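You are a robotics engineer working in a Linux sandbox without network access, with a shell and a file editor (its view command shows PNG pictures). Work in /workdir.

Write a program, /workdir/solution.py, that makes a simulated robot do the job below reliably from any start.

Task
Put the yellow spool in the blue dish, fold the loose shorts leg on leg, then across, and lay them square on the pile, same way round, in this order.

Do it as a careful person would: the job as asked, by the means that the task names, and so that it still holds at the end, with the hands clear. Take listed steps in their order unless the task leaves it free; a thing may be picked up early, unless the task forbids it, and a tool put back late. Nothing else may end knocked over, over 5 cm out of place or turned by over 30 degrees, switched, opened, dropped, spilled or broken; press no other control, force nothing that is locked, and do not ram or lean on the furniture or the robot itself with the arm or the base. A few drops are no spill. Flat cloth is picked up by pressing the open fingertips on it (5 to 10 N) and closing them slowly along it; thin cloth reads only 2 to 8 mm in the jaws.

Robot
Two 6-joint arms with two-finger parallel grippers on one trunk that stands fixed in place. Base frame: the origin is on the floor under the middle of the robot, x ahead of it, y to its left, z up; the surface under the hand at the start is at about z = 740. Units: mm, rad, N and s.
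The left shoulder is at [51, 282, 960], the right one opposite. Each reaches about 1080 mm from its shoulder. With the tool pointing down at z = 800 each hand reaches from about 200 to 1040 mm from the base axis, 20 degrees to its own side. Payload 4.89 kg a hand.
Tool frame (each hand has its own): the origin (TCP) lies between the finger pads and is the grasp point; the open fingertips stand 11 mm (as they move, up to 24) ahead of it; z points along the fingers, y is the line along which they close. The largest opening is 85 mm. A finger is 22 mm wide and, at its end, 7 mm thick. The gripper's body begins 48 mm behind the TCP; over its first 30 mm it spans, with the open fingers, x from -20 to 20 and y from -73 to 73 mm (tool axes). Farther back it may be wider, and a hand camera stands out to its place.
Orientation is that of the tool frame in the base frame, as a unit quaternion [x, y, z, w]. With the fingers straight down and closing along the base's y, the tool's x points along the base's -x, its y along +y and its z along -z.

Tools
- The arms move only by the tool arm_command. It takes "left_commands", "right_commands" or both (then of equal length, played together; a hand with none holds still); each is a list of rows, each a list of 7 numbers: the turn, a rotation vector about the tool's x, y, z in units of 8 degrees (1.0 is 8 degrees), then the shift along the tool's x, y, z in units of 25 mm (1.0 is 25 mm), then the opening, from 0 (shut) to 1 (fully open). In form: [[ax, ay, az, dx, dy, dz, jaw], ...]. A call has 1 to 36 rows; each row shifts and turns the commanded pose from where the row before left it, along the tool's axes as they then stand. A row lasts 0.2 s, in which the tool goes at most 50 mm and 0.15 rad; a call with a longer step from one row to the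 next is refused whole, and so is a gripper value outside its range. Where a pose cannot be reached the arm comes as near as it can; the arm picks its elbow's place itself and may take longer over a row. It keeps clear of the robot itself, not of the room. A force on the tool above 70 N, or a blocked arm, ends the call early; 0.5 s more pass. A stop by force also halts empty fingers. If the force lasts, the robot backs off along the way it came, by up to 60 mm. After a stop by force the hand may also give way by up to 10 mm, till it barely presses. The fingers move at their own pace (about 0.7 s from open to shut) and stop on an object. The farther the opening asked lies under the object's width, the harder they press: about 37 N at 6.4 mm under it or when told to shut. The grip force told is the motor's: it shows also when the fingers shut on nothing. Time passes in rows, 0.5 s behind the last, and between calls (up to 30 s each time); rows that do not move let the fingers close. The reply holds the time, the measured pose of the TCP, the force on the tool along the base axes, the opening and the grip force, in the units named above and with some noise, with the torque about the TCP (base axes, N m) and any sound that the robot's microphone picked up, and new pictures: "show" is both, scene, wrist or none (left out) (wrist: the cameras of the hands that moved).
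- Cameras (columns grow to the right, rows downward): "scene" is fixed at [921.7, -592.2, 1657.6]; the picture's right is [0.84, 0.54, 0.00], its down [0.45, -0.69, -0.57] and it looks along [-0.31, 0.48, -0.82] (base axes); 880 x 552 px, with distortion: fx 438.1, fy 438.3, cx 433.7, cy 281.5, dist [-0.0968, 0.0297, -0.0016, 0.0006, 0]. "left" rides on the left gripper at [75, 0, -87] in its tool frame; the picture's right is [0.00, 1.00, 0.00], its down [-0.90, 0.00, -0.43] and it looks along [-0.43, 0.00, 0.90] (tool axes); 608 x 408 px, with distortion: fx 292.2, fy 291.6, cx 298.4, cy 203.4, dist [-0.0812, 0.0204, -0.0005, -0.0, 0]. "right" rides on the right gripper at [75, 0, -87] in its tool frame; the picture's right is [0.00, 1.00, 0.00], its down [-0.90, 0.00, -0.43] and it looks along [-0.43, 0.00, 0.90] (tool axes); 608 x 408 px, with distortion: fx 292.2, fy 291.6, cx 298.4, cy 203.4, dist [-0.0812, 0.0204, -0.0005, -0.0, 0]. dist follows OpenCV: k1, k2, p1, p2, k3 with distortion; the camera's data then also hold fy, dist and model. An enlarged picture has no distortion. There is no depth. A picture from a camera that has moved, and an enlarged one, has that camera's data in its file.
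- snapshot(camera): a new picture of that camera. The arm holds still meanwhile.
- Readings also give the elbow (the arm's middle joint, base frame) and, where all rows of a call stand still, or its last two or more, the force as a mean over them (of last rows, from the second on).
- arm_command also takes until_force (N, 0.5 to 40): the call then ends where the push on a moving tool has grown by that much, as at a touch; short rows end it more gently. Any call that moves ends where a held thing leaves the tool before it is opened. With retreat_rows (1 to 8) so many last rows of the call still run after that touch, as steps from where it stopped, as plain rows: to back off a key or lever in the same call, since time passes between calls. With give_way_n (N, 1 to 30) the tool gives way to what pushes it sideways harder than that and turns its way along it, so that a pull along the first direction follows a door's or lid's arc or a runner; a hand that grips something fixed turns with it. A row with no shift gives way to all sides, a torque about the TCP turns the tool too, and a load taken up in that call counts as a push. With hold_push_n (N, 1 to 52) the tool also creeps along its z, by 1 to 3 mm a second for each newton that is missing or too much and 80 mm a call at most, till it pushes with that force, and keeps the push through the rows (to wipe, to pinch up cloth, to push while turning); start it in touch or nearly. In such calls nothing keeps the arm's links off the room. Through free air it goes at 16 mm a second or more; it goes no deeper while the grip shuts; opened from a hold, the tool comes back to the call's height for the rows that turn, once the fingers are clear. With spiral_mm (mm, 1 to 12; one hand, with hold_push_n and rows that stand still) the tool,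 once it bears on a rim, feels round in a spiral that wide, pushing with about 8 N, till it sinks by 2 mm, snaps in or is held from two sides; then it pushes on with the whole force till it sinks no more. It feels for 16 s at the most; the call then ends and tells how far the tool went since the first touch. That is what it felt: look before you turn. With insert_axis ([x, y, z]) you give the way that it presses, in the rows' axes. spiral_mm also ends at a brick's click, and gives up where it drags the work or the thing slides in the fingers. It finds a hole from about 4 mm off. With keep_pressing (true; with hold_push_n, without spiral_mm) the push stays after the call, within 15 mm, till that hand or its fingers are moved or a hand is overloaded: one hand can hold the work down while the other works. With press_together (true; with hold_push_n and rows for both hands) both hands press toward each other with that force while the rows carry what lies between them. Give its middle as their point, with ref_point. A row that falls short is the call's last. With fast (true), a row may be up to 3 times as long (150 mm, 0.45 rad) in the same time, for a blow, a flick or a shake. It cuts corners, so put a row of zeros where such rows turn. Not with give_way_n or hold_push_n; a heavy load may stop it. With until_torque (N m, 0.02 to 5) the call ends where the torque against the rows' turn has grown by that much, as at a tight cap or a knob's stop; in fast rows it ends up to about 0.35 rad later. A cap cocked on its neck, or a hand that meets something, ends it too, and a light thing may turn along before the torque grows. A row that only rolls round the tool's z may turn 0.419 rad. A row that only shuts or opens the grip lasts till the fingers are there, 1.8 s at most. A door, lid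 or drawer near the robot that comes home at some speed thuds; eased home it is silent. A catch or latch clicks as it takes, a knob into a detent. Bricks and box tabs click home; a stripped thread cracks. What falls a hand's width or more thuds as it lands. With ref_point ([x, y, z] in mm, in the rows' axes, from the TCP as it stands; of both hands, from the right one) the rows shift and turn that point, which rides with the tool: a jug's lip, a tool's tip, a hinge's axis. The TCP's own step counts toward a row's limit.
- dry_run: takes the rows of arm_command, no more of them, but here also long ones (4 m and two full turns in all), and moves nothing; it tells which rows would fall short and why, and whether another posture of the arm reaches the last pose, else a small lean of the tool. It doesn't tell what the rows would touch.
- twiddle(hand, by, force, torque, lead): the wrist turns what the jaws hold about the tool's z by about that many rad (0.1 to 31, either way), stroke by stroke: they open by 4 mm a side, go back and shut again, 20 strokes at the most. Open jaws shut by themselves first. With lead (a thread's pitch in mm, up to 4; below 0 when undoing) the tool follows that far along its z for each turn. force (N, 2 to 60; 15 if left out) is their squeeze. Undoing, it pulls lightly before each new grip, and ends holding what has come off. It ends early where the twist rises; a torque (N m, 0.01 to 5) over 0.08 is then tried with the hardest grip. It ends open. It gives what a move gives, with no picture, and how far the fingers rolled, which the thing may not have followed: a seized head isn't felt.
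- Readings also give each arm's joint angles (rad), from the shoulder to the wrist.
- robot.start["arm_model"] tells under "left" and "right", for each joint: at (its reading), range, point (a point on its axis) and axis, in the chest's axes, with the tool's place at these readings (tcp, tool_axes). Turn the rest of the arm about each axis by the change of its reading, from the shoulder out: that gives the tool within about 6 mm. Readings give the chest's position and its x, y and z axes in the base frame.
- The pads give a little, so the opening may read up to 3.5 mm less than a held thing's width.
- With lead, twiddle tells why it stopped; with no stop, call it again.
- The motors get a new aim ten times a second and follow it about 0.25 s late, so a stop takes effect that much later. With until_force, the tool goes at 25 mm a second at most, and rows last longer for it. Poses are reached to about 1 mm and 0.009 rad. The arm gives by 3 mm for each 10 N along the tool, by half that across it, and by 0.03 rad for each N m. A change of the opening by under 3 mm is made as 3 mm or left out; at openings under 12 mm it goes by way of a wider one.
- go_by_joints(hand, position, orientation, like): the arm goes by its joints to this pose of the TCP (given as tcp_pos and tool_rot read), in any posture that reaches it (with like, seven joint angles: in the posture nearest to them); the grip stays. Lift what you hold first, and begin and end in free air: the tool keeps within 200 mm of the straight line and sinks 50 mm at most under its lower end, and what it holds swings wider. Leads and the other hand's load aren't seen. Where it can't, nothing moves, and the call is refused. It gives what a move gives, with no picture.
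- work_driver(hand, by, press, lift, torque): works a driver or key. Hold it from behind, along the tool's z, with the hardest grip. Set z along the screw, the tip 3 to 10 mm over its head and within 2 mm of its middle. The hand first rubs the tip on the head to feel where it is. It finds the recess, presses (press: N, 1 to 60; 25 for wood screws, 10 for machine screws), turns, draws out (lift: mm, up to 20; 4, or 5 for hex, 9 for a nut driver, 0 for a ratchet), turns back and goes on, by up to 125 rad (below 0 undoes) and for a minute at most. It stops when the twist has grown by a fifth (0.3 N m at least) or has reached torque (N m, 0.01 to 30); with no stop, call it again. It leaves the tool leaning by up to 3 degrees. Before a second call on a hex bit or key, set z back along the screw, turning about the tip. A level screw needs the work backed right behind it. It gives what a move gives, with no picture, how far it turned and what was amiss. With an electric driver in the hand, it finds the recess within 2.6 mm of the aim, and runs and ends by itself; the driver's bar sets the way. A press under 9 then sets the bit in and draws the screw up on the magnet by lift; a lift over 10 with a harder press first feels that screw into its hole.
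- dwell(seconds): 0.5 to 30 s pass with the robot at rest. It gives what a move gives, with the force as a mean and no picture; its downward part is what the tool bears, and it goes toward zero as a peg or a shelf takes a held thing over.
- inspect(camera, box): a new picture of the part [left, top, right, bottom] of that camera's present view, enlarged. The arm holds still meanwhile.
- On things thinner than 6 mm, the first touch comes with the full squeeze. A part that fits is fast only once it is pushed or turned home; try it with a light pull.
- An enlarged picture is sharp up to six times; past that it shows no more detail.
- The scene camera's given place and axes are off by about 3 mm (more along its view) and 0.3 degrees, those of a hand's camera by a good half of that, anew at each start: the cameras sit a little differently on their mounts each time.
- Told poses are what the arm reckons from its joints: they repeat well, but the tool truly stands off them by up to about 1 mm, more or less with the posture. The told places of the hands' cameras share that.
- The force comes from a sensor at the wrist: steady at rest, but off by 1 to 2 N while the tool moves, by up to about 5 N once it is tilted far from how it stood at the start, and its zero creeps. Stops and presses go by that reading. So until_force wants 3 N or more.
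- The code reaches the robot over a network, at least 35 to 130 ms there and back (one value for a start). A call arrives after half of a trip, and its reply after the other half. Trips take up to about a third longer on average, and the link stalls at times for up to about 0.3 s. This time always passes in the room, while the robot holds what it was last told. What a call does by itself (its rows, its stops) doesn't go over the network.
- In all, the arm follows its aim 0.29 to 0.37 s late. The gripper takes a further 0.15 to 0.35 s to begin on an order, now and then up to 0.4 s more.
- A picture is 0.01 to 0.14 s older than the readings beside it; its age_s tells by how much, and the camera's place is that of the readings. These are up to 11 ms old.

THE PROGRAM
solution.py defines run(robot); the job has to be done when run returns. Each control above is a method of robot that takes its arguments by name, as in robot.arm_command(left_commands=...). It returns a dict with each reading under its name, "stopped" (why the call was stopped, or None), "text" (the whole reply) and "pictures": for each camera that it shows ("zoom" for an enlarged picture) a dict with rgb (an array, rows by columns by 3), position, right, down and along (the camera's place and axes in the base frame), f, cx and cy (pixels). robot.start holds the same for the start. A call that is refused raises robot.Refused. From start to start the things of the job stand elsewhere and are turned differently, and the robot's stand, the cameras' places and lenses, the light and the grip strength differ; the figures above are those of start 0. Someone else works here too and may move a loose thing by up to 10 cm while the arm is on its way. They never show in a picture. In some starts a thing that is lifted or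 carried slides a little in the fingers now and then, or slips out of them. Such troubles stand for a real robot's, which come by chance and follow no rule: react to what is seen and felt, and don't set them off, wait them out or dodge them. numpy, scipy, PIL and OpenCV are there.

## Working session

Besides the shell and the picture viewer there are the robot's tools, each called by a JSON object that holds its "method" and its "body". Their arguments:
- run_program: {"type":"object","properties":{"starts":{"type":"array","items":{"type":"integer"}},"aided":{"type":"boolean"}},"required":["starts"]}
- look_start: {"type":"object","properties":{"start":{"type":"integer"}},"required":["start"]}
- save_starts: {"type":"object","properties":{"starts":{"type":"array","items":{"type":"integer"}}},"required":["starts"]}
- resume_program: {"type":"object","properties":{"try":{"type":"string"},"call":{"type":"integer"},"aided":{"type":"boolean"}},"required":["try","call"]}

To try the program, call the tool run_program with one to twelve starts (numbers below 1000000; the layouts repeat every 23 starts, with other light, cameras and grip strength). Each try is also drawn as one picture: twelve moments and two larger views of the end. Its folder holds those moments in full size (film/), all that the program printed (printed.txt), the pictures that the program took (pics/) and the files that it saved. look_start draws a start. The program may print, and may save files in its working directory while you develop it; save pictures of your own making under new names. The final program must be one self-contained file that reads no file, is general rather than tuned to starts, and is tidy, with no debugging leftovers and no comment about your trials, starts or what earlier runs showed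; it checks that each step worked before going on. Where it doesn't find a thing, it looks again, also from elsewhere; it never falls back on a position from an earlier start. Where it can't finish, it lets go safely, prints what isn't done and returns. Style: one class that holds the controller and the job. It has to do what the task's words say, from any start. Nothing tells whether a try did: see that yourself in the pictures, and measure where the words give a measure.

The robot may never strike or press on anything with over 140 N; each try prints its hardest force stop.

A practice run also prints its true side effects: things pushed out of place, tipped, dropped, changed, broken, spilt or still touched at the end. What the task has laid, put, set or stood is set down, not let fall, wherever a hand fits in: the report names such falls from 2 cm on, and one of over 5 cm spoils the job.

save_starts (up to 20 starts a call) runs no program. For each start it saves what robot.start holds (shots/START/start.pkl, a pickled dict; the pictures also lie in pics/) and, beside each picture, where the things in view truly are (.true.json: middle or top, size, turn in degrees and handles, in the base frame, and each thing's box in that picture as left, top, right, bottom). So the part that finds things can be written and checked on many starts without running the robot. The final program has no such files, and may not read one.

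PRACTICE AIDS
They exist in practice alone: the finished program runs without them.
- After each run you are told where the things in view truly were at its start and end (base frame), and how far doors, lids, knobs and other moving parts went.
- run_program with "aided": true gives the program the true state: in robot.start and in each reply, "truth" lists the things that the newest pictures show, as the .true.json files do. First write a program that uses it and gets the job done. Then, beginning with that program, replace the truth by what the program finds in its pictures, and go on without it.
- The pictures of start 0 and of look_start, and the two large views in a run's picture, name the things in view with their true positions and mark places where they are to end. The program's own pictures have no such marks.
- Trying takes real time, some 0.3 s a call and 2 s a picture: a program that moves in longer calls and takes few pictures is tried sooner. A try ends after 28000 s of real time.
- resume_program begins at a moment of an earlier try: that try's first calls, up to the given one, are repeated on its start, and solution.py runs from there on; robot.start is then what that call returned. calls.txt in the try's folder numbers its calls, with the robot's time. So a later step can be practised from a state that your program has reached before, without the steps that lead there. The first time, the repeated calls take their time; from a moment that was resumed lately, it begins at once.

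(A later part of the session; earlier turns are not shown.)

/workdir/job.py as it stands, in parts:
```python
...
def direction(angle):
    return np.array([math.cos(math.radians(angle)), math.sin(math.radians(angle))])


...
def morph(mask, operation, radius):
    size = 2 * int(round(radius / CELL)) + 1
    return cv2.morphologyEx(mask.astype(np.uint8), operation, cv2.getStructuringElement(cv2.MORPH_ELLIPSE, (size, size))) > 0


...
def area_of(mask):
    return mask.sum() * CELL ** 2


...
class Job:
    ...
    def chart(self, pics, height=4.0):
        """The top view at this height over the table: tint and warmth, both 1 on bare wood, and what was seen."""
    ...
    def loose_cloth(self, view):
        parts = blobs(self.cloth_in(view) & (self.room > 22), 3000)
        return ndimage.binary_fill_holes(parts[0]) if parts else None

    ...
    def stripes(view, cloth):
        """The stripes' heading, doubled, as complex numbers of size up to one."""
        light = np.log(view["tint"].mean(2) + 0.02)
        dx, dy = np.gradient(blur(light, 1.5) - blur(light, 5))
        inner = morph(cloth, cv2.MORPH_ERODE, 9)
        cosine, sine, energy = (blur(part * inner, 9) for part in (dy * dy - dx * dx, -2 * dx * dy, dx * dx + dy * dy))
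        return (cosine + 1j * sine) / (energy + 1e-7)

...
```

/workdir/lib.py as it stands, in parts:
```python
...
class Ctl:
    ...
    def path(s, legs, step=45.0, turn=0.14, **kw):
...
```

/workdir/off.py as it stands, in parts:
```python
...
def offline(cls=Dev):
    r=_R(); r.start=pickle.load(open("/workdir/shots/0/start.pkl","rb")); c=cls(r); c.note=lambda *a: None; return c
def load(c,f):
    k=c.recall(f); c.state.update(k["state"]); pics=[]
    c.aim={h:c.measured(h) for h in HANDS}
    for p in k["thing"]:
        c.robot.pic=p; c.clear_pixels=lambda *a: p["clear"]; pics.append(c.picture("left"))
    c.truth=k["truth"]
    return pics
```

View /workdir/v/s.jpg

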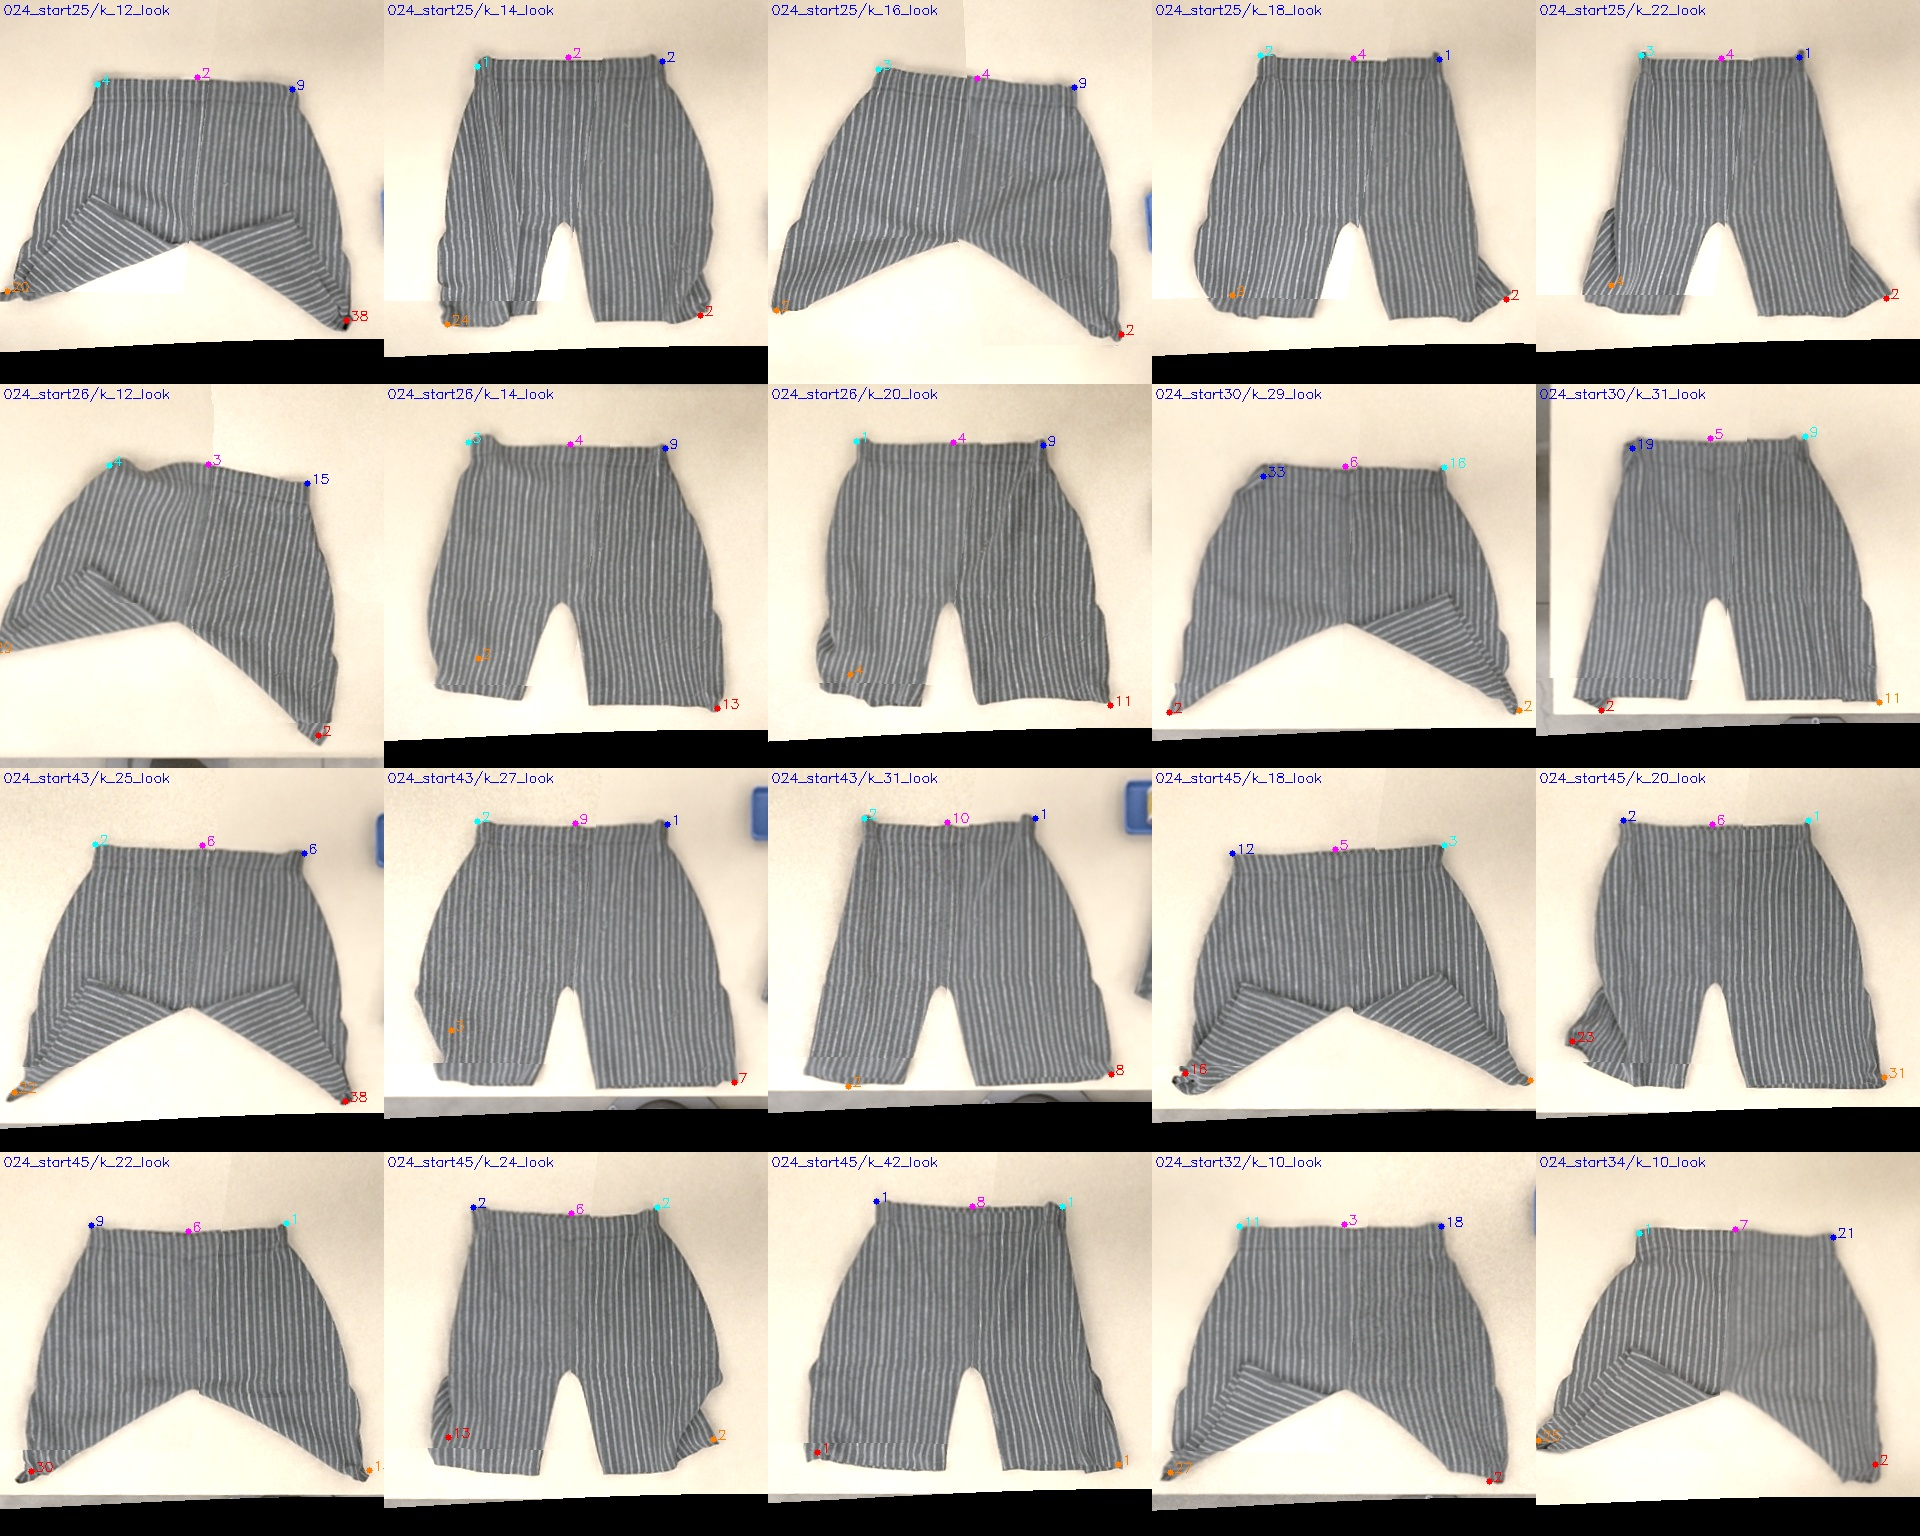

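```bash
cd /workdir && for s in 25 26 41; do echo == $s; grep -m1 -E "^\[.*\] \[\[" runs/024_start$s/log.txt | cut -c1-100; grep -B3 -A1 -i "70 N" runs/024_start$s/log.txt | grep -v ERROR | head -16 | cut -c1-330; done
```

```text
== 25
[    5    2.5] [[254.0, -1000.0], [1004.0, 600.0]] False
[ 3564  589.2] edges [('seam', np.float64(1.02), [[319.0, -196.0], [734.0, -21.0]])]
[ 3568  593.8]  cmd 13  L[392, 378, 836] g45.6 F[-1.1, -0.7, -0.1] R[337, -186, 838] g46.0 F[-0.2, 0.1, -0.2] miss 4  
[ 3572  595.1]  cmd 3  L[391, 378, 767] g46.0 F[-0.5, -0.8, -0.1] R[337, -186, 768] g46.0 F[-0.1, 0.0, -0.2] miss 3  
[ 3589  597.8]  cmd 8 {'hold_push_n': 7.0} L[391, 365, 764] g6.4 F[-32.6, -4.9, 81.4] R[337, -174, 766] g8.8 F[-1.9, -0.7, -0.5] miss 4 stopped in row 8 (right hand): the force on the tool passed its limit at 70 N (the readings are from after the stop); the commanded pose is now the measured one 
[ 3600  600.7]  cmd 5  L[392, 366, 848] g40.4 F[-1.1, -0.7, -0.1] R[339, -173, 850] g40.0 F[0.1, 0.0, -0.5] miss 2  
--
[ 3612  610.7] edges [('seam', np.float64(1.04), [[315.0, -188.0], [737.0, -15.0]]), ('seam', np.float64(0.56), [[752.0, 199.0], [362.0, 383.0]])]
[ 3616  615.9]  cmd 12  L[379, 370, 836] g46.4 F[-0.8, -0.9, 0.2] R[335, -179, 835] g46.0 F[-0.1, -0.1, -0.2] miss 1  
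[ 3619  617.1]  cmd 3  L[379, 370, 766] g46.4 F[-1.0, -0.6, 0.4] R[336, -180, 765] g46.0 F[-0.1, 0.1, 0.2] miss 2  
[ 3627  618.8]  cmd 8 {'hold_push_n': 7.0} L[378, 364, 764] g14.8 F[0.1, -0.7, 1.8] R[336, -176, 764] g15.2 F[-2.5, -1.5, 8.4] miss 11 stopped in row 6 (right hand): the force on the tool passed its limit at 70 N (the readings are from after the stop); the commanded pose is now the measured one 
[ 3641  621.5]  cmd 5  L[378, 365, 849] g40.8 F[-1.5, -0.2, -0.2] R[336, -176, 849] g40.0 F[0.6, 0.2, -1.3] miss 1  
--
[ 3777  660.8] edges [('seam', np.float64(1.05), [[318.0, -182.0], [747.0, -11.0]]), ('seam', np.float64(0.58), [[764.0, 200.0], [379.0, 396.0]])]
[ 3781  665.3]  cmd 13  L[398, 380, 834] g46.0 F[-0.8, -0.8, 0.0] R[339, -172, 835] g45.6 F[0.8, -0.2, 0.1] miss 4  
[ 3785  666.5]  cmd 3  L[399, 380, 764] g46.0 F[-0.5, -0.5, 0.4] R[339, -172, 765] g46.0 F[0.5, 0.3, 0.4] miss 4  
[ 3800  669.1]  cmd 8 {'hold_push_n': 7.0} L[397, 366, 764] g6.8 F[-0.4, -0.5, 0.6] R[340, -158, 764] g4.0 F[0.5, -0.3, -0.3] miss 4 stopped in row 8 (left hand): the force on the tool passed its limit at 70 N (the readings are from after the stop); the commanded pose is now the measured one 
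== 26
[    6    2.5] [[258.0, -900.0], [952.0, 696.0]] False
[ 1831  283.3] edges [('seam', np.float64(0.97), [[226.0, -125.0], [665.0, -2.0]]), ('seam', np.float64(0.56), [[727.0, 214.0], [383.0, 462.0]])]
[ 1836  288.3]  cmd 14  L[396, 443, 837] g46.1 F[0.1, -0.3, 0.5] R[242, -111, 834] g46.1 F[-0.2, -0.2, 0.8] miss 3  
[ 1840  289.5]  cmd 3  L[396, 444, 766] g46.1 F[0.6, -0.4, 1.2] R[242, -112, 764] g46.1 F[-0.3, 0.6, 0.3] miss 3  
[ 1855  291.8]  cmd 8 {'hold_push_n': 7.0} L[394, 435, 767] g4.1 F[0.4, -0.4, 1.6] R[244, -106, 765] g4.4 F[0.3, 0.4, 0.6] miss 4 stopped in row 8 (right hand): the force on the tool passed its limit at 70 N (the readings are from after the stop); the commanded pose is now the measured one 
[ 1867  294.1]  cmd 5  L[394, 435, 851] g40.0 F[0.5, -0.4, 0.3] R[244, -106, 850] g40.5 F[-0.2, 0.7, 0.4] miss 1  
--
[ 1879  304.2] edges [('seam', np.float64(0.96), [[229.0, -113.0], [665.0, -4.0]]), ('seam', np.float64(0.68), [[728.0, 214.0], [374.0, 456.0]])]
[ 1884  309.4]  cmd 12  L[388, 438, 834] g45.6 F[0.5, -0.7, 0.5] R[246, -100, 836] g46.4 F[0.0, 0.7, 0.3] miss 2  
[ 1887  310.7]  cmd 3  L[387, 438, 765] g45.6 F[0.3, 0.1, 0.7] R[246, -100, 766] g46.4 F[-0.1, 0.2, 0.4] miss 1  
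[ 1901  312.6]  cmd 8 {'hold_push_n': 7.0} L[386, 432, 766] g4.4 F[-0.2, -1.3, 4.3] R[248, -95, 765] g19.6 F[0.0, 0.7, 0.9] miss 7 stopped in row 7 (right hand): the force on the tool passed its limit at 70 N (the readings are from after the stop); the commanded pose is now the measured one 
[ 1913  314.7]  cmd 4  L[385, 432, 851] g40.5 F[0.4, -0.2, -0.2] R[247, -94, 849] g40.5 F[0.0, 0.8, 0.0] miss 1  
--
[ 1927  324.8] edges [('seam', np.float64(0.98), [[227.0, -111.0], [663.0, -5.0]]), ('seam', np.float64(0.68), [[728.0, 216.0], [374.0, 453.0]])]
[ 1931  329.9]  cmd 12  L[385, 434, 836] g46.4 F[0.4, -0.3, 0.6] R[244, -98, 835] g46.4 F[-0.4, 0.3, 0.3] miss 1  
[ 1935  331.1]  cmd 3  L[385, 435, 766] g46.4 F[0.6, -0.1, 1.4] R[244, -98, 764] g46.4 F[-0.4, 0.4, 0.2] miss 2  
[ 1955  333.7]  cmd 8 {'hold_push_n': 7.0} L[382, 424, 766] g4.1 F[-0.1, -0.8, 2.6] R[247, -89, 764] g3.6 F[-0.2, 0.0, 1.0] miss 2 stopped in row 8 (right hand): the force on the tool passed its limit at 70 N (the readings are from after the stop); the commanded pose is now the measured one 
== 41
[    5    2.1] [[254.0, -1046.0], [950.0, 550.0]] False
[ 1460  204.3] edges [('seam', np.float64(0.84), [[761.0, 197.0], [393.0, 461.0]])]
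[ 1465  209.0]  cmd 14  L[743, 200, 834] g45.9 F[1.0, 0.5, 0.5] R[251, -143, 838] g45.6 F[0.8, 0.2, -0.4] miss 4  
[ 1470  210.4]  cmd 3  L[743, 201, 765] g45.9 F[0.6, 0.2, 3.1] R[251, -143, 768] g45.6 F[0.0, 0.5, -0.5] miss 4  
[ 1491  212.7]  cmd 8 {'hold_push_n': 7.0} L[736, 196, 769] g6.7 F[0.1, 0.4, 3.8] R[255, -141, 764] g3.9 F[0.4, 0.4, -0.2] miss 7 stopped in row 8 (right hand): the force on the tool passed its limit at 70 N (the readings are from after the stop); the commanded pose is now the measured one 
[ 1511  215.8]  cmd 5  L[736, 196, 852] g40.3 F[0.6, 0.5, 0.0] R[255, -141, 850] g40.0 F[-0.3, 0.1, -0.8] miss 2  
--
[ 1524  225.9] edges [('seam', np.float64(0.83), [[753.0, 197.0], [392.0, 461.0]])]
[ 1529  231.1]  cmd 12  L[732, 202, 834] g45.6 F[0.6, -0.3, 0.5] R[262, -138, 836] g45.9 F[0.4, 0.6, -0.8] miss 2  
[ 1534  232.5]  cmd 3  L[732, 202, 765] g45.6 F[0.0, 0.6, 3.1] R[261, -138, 766] g45.9 F[0.1, 0.5, 0.0] miss 1  
[ 1556  234.9]  cmd 8 {'hold_push_n': 7.0} L[723, 197, 768] g8.1 F[-0.3, -0.1, 5.5] R[263, -136, 765] g3.9 F[1.8, 1.7, 0.5] miss 2 stopped in row 8 (right hand): the force on the tool passed its limit at 70 N (the readings are from after the stop); the commanded pose is now the measured one 
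[ 1572  237.4]  cmd 5  L[724, 197, 851] g40.9 F[0.2, -0.4, 0.4] R[263, -137, 849] g40.0 F[0.1, 0.6, -0.8] miss 2  
--
[ 1586  247.3] edges [('seam', np.float64(0.91), [[757.0, 194.0], [392.0, 461.0]])]
[ 1590  251.8]  cmd 12  L[736, 199, 835] g46.5 F[0.5, 0.1, 0.5] R[260, -138, 834] g46.5 F[0.7, 0.2, -0.5] miss 2  
[ 1594  253.1]  cmd 3  L[737, 199, 765] g46.5 F[0.6, -0.1, 1.0] R[261, -138, 765] g46.5 F[0.6, 0.4, -0.8] miss 2  
[ 1613  255.2]  cmd 8 {'hold_push_n': 7.0} L[731, 194, 767] g5.6 F[0.3, 1.2, 3.2] R[263, -136, 765] g4.5 F[0.7, 0.5, -1.0] miss 5 stopped in row 8 (right hand): the force on the tool passed its limit at 70 N (the readings are from after the stop); the commanded pose is now the measured one 
```

```bash
cd /workdir && for s in 30 32 33 34 37 40 43; do echo == $s; grep -E -A5 "\] (fold|pile plan) " runs/024_start$s/log.txt | grep -E "\] fold|pile plan|cmd 2 " | sed -E 's/F\[[^]]*\]//g' | cut -c1-110; done; sed -n 1,60p v/t.py; cat off.py
```

```text
== 30
[  995  149.4] fold [671. 200.] -75 32 {'left': (array([853.,  92., 766.]), -3, 0), 'right': (array([571.,  94
[ 1144  167.9]  cmd 2  L[852, 93, 794] g5.2  R[573, 91, 793] g2.9  miss 4  
== 32
[  975  138.2] fold [669. 200.] -75 32 {'left': (array([852.,  98., 766.]), -1, 0), 'right': (array([571.,  97
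[ 1106  153.6]  cmd 2  L[851, 99, 795] g7.9  R[570, 94, 796] g2.3  miss 5  
[ 1772  252.3] fold [669. 225.] -75 32 {'left': (array([854.,  91., 766.]), -2, 0), 'right': (array([553., 100
[ 1903  270.3]  cmd 2  L[855, 95, 794] g4.3  R[552, 97, 794] g3.6  miss 4  
[ 1983  283.7] fold [519.   0.] 0 32 {'left': (array([587., 170., 766.]), -78, 0), 'right': (array([626., -17.
[ 2079  295.8]  cmd 2  L[586, 170, 796] g9.6  R[625, -17, 797] g5.3  miss 4  
[ 2175  312.2] pile plan 0 (0.4, 12, 0, [(20, 20), (-12, 20)], [[40, 40, 32, 32, 30, 28, 28, 28], [0, 0, 0, 0,
[ 2267  324.4]  cmd 2  L[535, 118, 798] g7.3  R[531, -102, 801] g5.9  miss 5  
== 33
[ 1080  157.9] fold [600. 150.] -75 32 {'left': (array([814., 109., 766.]), 1, 0), 'right': (array([513.,  85.
[ 1210  173.6]  cmd 2  L[812, 109, 795] g5.1  R[515, 84, 794] g2.7  miss 3  
[ 1304  188.6] fold [525.   0.] 0 32 {'left': (array([529.,  95., 766.]), -79, 0), 'right': (array([564., -87.
[ 1375  199.3]  cmd 2  L[529, 96, 796] g6.8  R[563, -88, 801] g8.2  miss 4  
[ 2403  340.0] fold [625. 150.] -75 32 {'left': (array([811., 115., 766.]), -2, 0), 'right': (array([526., 127
[ 2472  352.1]  cmd 2  L[809, 118, 796] g7.5  R[524, 125, 794] g3.1  miss 4  
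[ 2540  365.7] fold [525.   0.] 0 32 {'left': (array([532.,  94., 766.]), -75, 0), 'right': (array([581., -92.
[ 2615  376.3]  cmd 2  L[533, 94, 798] g8.8  R[580, -91, 796] g7.1  miss 4  
[ 2723  392.4] pile plan 20 (1.2, 15, 0, [(32, -8), (-12, -22)], [[55, 47, 47, 47, 43, 53, 56, 56], [3, 3, 3, 
[ 2815  406.4]  cmd 2  L[535, 121, 795] g9.2  R[536, -104, 802] g7.5  miss 5  
== 34
[  896  136.7] fold [623. 150.] -75 32 {'left': (array([816., 100., 766.]), 0, 0), 'right': (array([535.,  98.
[ 1032  154.5]  cmd 2  L[814, 106, 794] g4.3  R[534, 95, 794] g3.6  miss 4  
[ 1134  168.3] fold [523.   0.] 0 32 {'left': (array([524., 108., 766.]), -75, 0), 'right': (array([577., -91.
[ 1223  179.5]  cmd 2  L[523, 106, 796] g6.7  R[576, -92, 798] g3.6  miss 5  
[ 1345  196.5] pile plan 0 (3.3, 39, 0, [(28, 20), (-12, 20)], [[65, 64, 56, 51, 41, 34, 34, 34], [3, 3, 3, 3,
[ 1459  210.9]  cmd 2  L[537, 127, 796] g7.2  R[543, -95, 796] g6.5  miss 4  
== 37
[ 1508  213.1] fold [623. 175.] -70 32 {'left': (array([808.,  99., 766.]), 0, 0), 'right': (array([527., 103.
[ 1670  234.0]  cmd 2  L[808, 101, 794] g6.8  R[528, 100, 794] g4.4  miss 4  
[ 1789  247.6] fold [523.   0.] 0 32 {'left': (array([526., 121., 766.]), -69, 0), 'right': (array([598., -71.
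[ 1896  260.0]  cmd 2  L[525, 122, 797] g7.6  R[597, -72, 800] g7.6  miss 4  
[ 2014  276.2] pile plan 0 (1.6, 27, 0, [(20, 20), (-12, 20)], [[54, 55, 47, 47, 38, 29, 28, 28], [3, 3, 3, 3,
[ 2119  290.9]  cmd 2  L[534, 117, 796] g8.0  R[532, -104, 805] g8.0  miss 4  
== 40
[ 1141  165.2] fold [694. 275.] -70 32 {'left': (array([915., 202., 766.]), -4, 0), 'right': (array([619., 225
[ 1284  183.0]  cmd 2  L[913, 203, 794] g4.8  R[619, 223, 794] g3.2  miss 5  
[ 1380  197.9] fold [469. 125.] 0 32 {'left': (array([608., 220., 766.]), -70, 0), 'right': (array([676.,  31.
[ 1467  210.1]  cmd 2  L[610, 221, 797] g8.0  R[674, 30, 796] g10.8  miss 4  
[ 1586  229.2] pile plan 0 (5.4, 45, 0, [(20, 20), (-12, 20)], [[70, 66, 56, 48, 40, 39, 39, 39], [23, 16, 3, 
[ 1742  244.6]  cmd 2  L[487, 243, 799] g8.8  R[485, 24, 801] g9.6  miss 4  
== 43
[  901  138.8] fold [644. 175.] -75 32 {'left': (array([806.,  98., 766.]), -1, 0), 'right': (array([525.,  99
[ 1024  154.9]  cmd 2  L[804, 98, 792] g7.6  R[527, 97, 792] g4.4  miss 5  
import sys; sys.path.insert(0,"/workdir")
from off import *
class F(Dev):
    def move(self,*legs,**o):
        if not self.feasible(legs): print("   INFEASIBLE move", sys._getframe(1).f_code.co_name, sys._getframe(2).f_code.co_name, [{h:(np.round(v[0]) if v and v[0] is not None else None) for h,v in l.items() if h in HANDS} for l in legs])
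        for h,t in self.tracks(legs).items(): self.aim[h]=t[-1][:2]; self.jaw[h]=t[-1][2]
    def expect_cloth(self,h): pass
    show=keep=peek=snap=lambda *a,**k: None
    def gap(self,h): return 10
    def stretch(self,m): return m-50
    def take_tail(self,h,way): self.pinch_corner(h,[(self.pos(OTHER[h])[:2]-450*way,way)])
    def lay(self,end,angle,*a): self.last=(end,angle); return super().lay(end,angle,*a)
    def up(self): self.travel({x:self.view_pose(x,(650,SIDE[x]*200+100),660) for x in HANDS})
    def measure_pile(self): self.travel({"left":self.rest_pose("left"),"right":self.view_pose("right",GRID[self.pile].mean(0),500)})
L=json.load(open("/workdir/v/layouts.json")); mode=sys.argv[1]
for n in (sys.argv[2:] or L):
    l=L[n]; c=offline(F); t=time.time(); A=l["angle"]; c.target=(placed((-1,14),l["origin"],A),A); c.pile=filled(placed(FOLDED,*c.target)); c.dish=(np.array(l["dish"]),l["dish_yaw"])
    far=l["table"][1][0] if l["table"] else round((l["dish"][0]+258)/50)*50+4
    c.table=np.array([[far-758,-950],[far,l["table"][1][1] if l["table"] else 648.]]); c.wall=far-15; c.mark_obstacles(); c.shorts_at=np.array([far-400,250.])
    print(n,c.table.tolist()); c.note=lambda *a: print("    ",*a) if a[0] not in ("trail","lay","bridge") and (mode!="pile" or a[0]=="pile plan") else None
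    m=filled(c.shorts_at+np.array([110*direction(a) for a in range(0,360,30)]))
    try:
      if mode=="all":
        c.shake_out(m); c.up(); c.shorts_at=np.array([far-400,250.]); c.shake_out(m); e,a=c.last; c.up()
        m=filled(placed([(0,-310),(400,-178),(400,178),(0,310)],e,a))
        print("     hems", c.lay_by_hems(m,placed([(0,-310),(460,300)],e,a))); e,a=c.last; c.up(); m=filled(placed([(0,-310),(400,-178),(400,178),(0,310)],e,a))
        assert c.lay_by_waist(m,placed([(400,-178),(400,178)],e,a)); e,a=c.last; o=e+15*direction(a); a+=180; c.up()
        assert c.fold_leg_on_leg(filled(placed(SPREAD,o,a)),o,a); c.up(); a=195; o=c.shorts_at-placed((230,120),(0,0),a)
      else: a=195; o=np.array([far-758+480,200.])
      c.up(); assert c.fold_across(filled(placed(HALVED,o,a)),o,a); c.up(); o=c.shorts_at+(-130,145)
      assert c.lay_on_pile(filled(placed(FOLDED,o,0)),o,0); c.measure_pile()
    except (RuntimeError,AssertionError,TypeError) as e: print("   ERR",repr(e),e.__traceback__.tb_lineno)
    print("  t",round(time.time()-t,1))
from dev import *
import glob
class _R:
    def snapshot(self, camera): return {"pictures": {camera: self.pic}}
def offline(cls=Dev):
    r=_R(); r.start=pickle.load(open("/workdir/shots/0/start.pkl","rb")); c=cls(r); c.note=lambda *a: None; return c
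def load(c,f):
    k=c.recall(f); c.state.update(k["state"]); pics=[]
    c.aim={h:c.measured(h) for h in HANDS}
    for p in k["thing"]:
        c.robot.pic=p; c.clear_pixels=lambda *a: p["clear"]; pics.append(c.picture("left"))
    c.truth=k["truth"]
    return pics
```

```bash
cd /workdir && grep -rih "hardest\|force stop" runs/024_start2[56]/*.txt runs/024_start41/*.txt | head -5; tail -3 runs/024_start25/calls.txt | cut -c1-200; cat > v/g.py <<'E'
import sys; sys.path.insert(0,"/workdir")
from off import *
c=offline(); ims=[]
for f in sys.argv[1:]:
    pics=load(c,glob.glob(f)[0]); view=c.chart(pics); cloth=c.loose_cloth(view)
    o,a,m=c.fit(HALVED,cloth); g=c.stripes(view,cloth)/(direction(a)@[1,1j])**2
    inner=morph(cloth,cv2.MORPH_ERODE,12)
    print(f[5:-4], round(m), int(area_of(cloth)), "mean",round(g.real[inner].mean(),2), "cross area", [int(area_of(inner&(g.real<t))) for t in (-0.3,-0.1,0.1)])
E
r=runs/024_start; python3 v/g.py ${r}30/k_15* ${r}32/k_15* ${r}32/k_24* ${r}33/k_17* ${r}33/k_33* ${r}34/k_15* ${r}37/k_21* ${r}40/k_15* ${r}43/k_15* runs/010_start0/k_25*
```

```text
535 1150.4 s arm_command
536 1155.0 s arm_command
537 1157.9 s arm_command
024_start30/k_15_look 57 103812 mean 0.95 cross area [0, 0, 0]
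024_start32/k_15_look 69 99072 mean 0.91 cross area [0, 0, 0]
024_start32/k_24_look 15 111052 mean 0.94 cross area [0, 0, 0]
024_start33/k_17_look 31 107688 mean 0.91 cross area [0, 0, 0]
024_start33/k_33_look 14 106640 mean 0.73 cross area [6584, 8536, 10316]
024_start34/k_15_look 14 108684 mean 0.73 cross area [7900, 9496, 11004]
024_start37/k_21_look 16 110904 mean 0.92 cross area [0, 0, 0]
024_start40/k_15_look 19 112632 mean 0.96 cross area [0, 0, 0]
024_start43/k_15_look 70 101272 mean 0.94 cross area [0, 0, 0]
010_start0/k_25_look 23 109960 mean 0.92 cross area [0, 0, 0]
```

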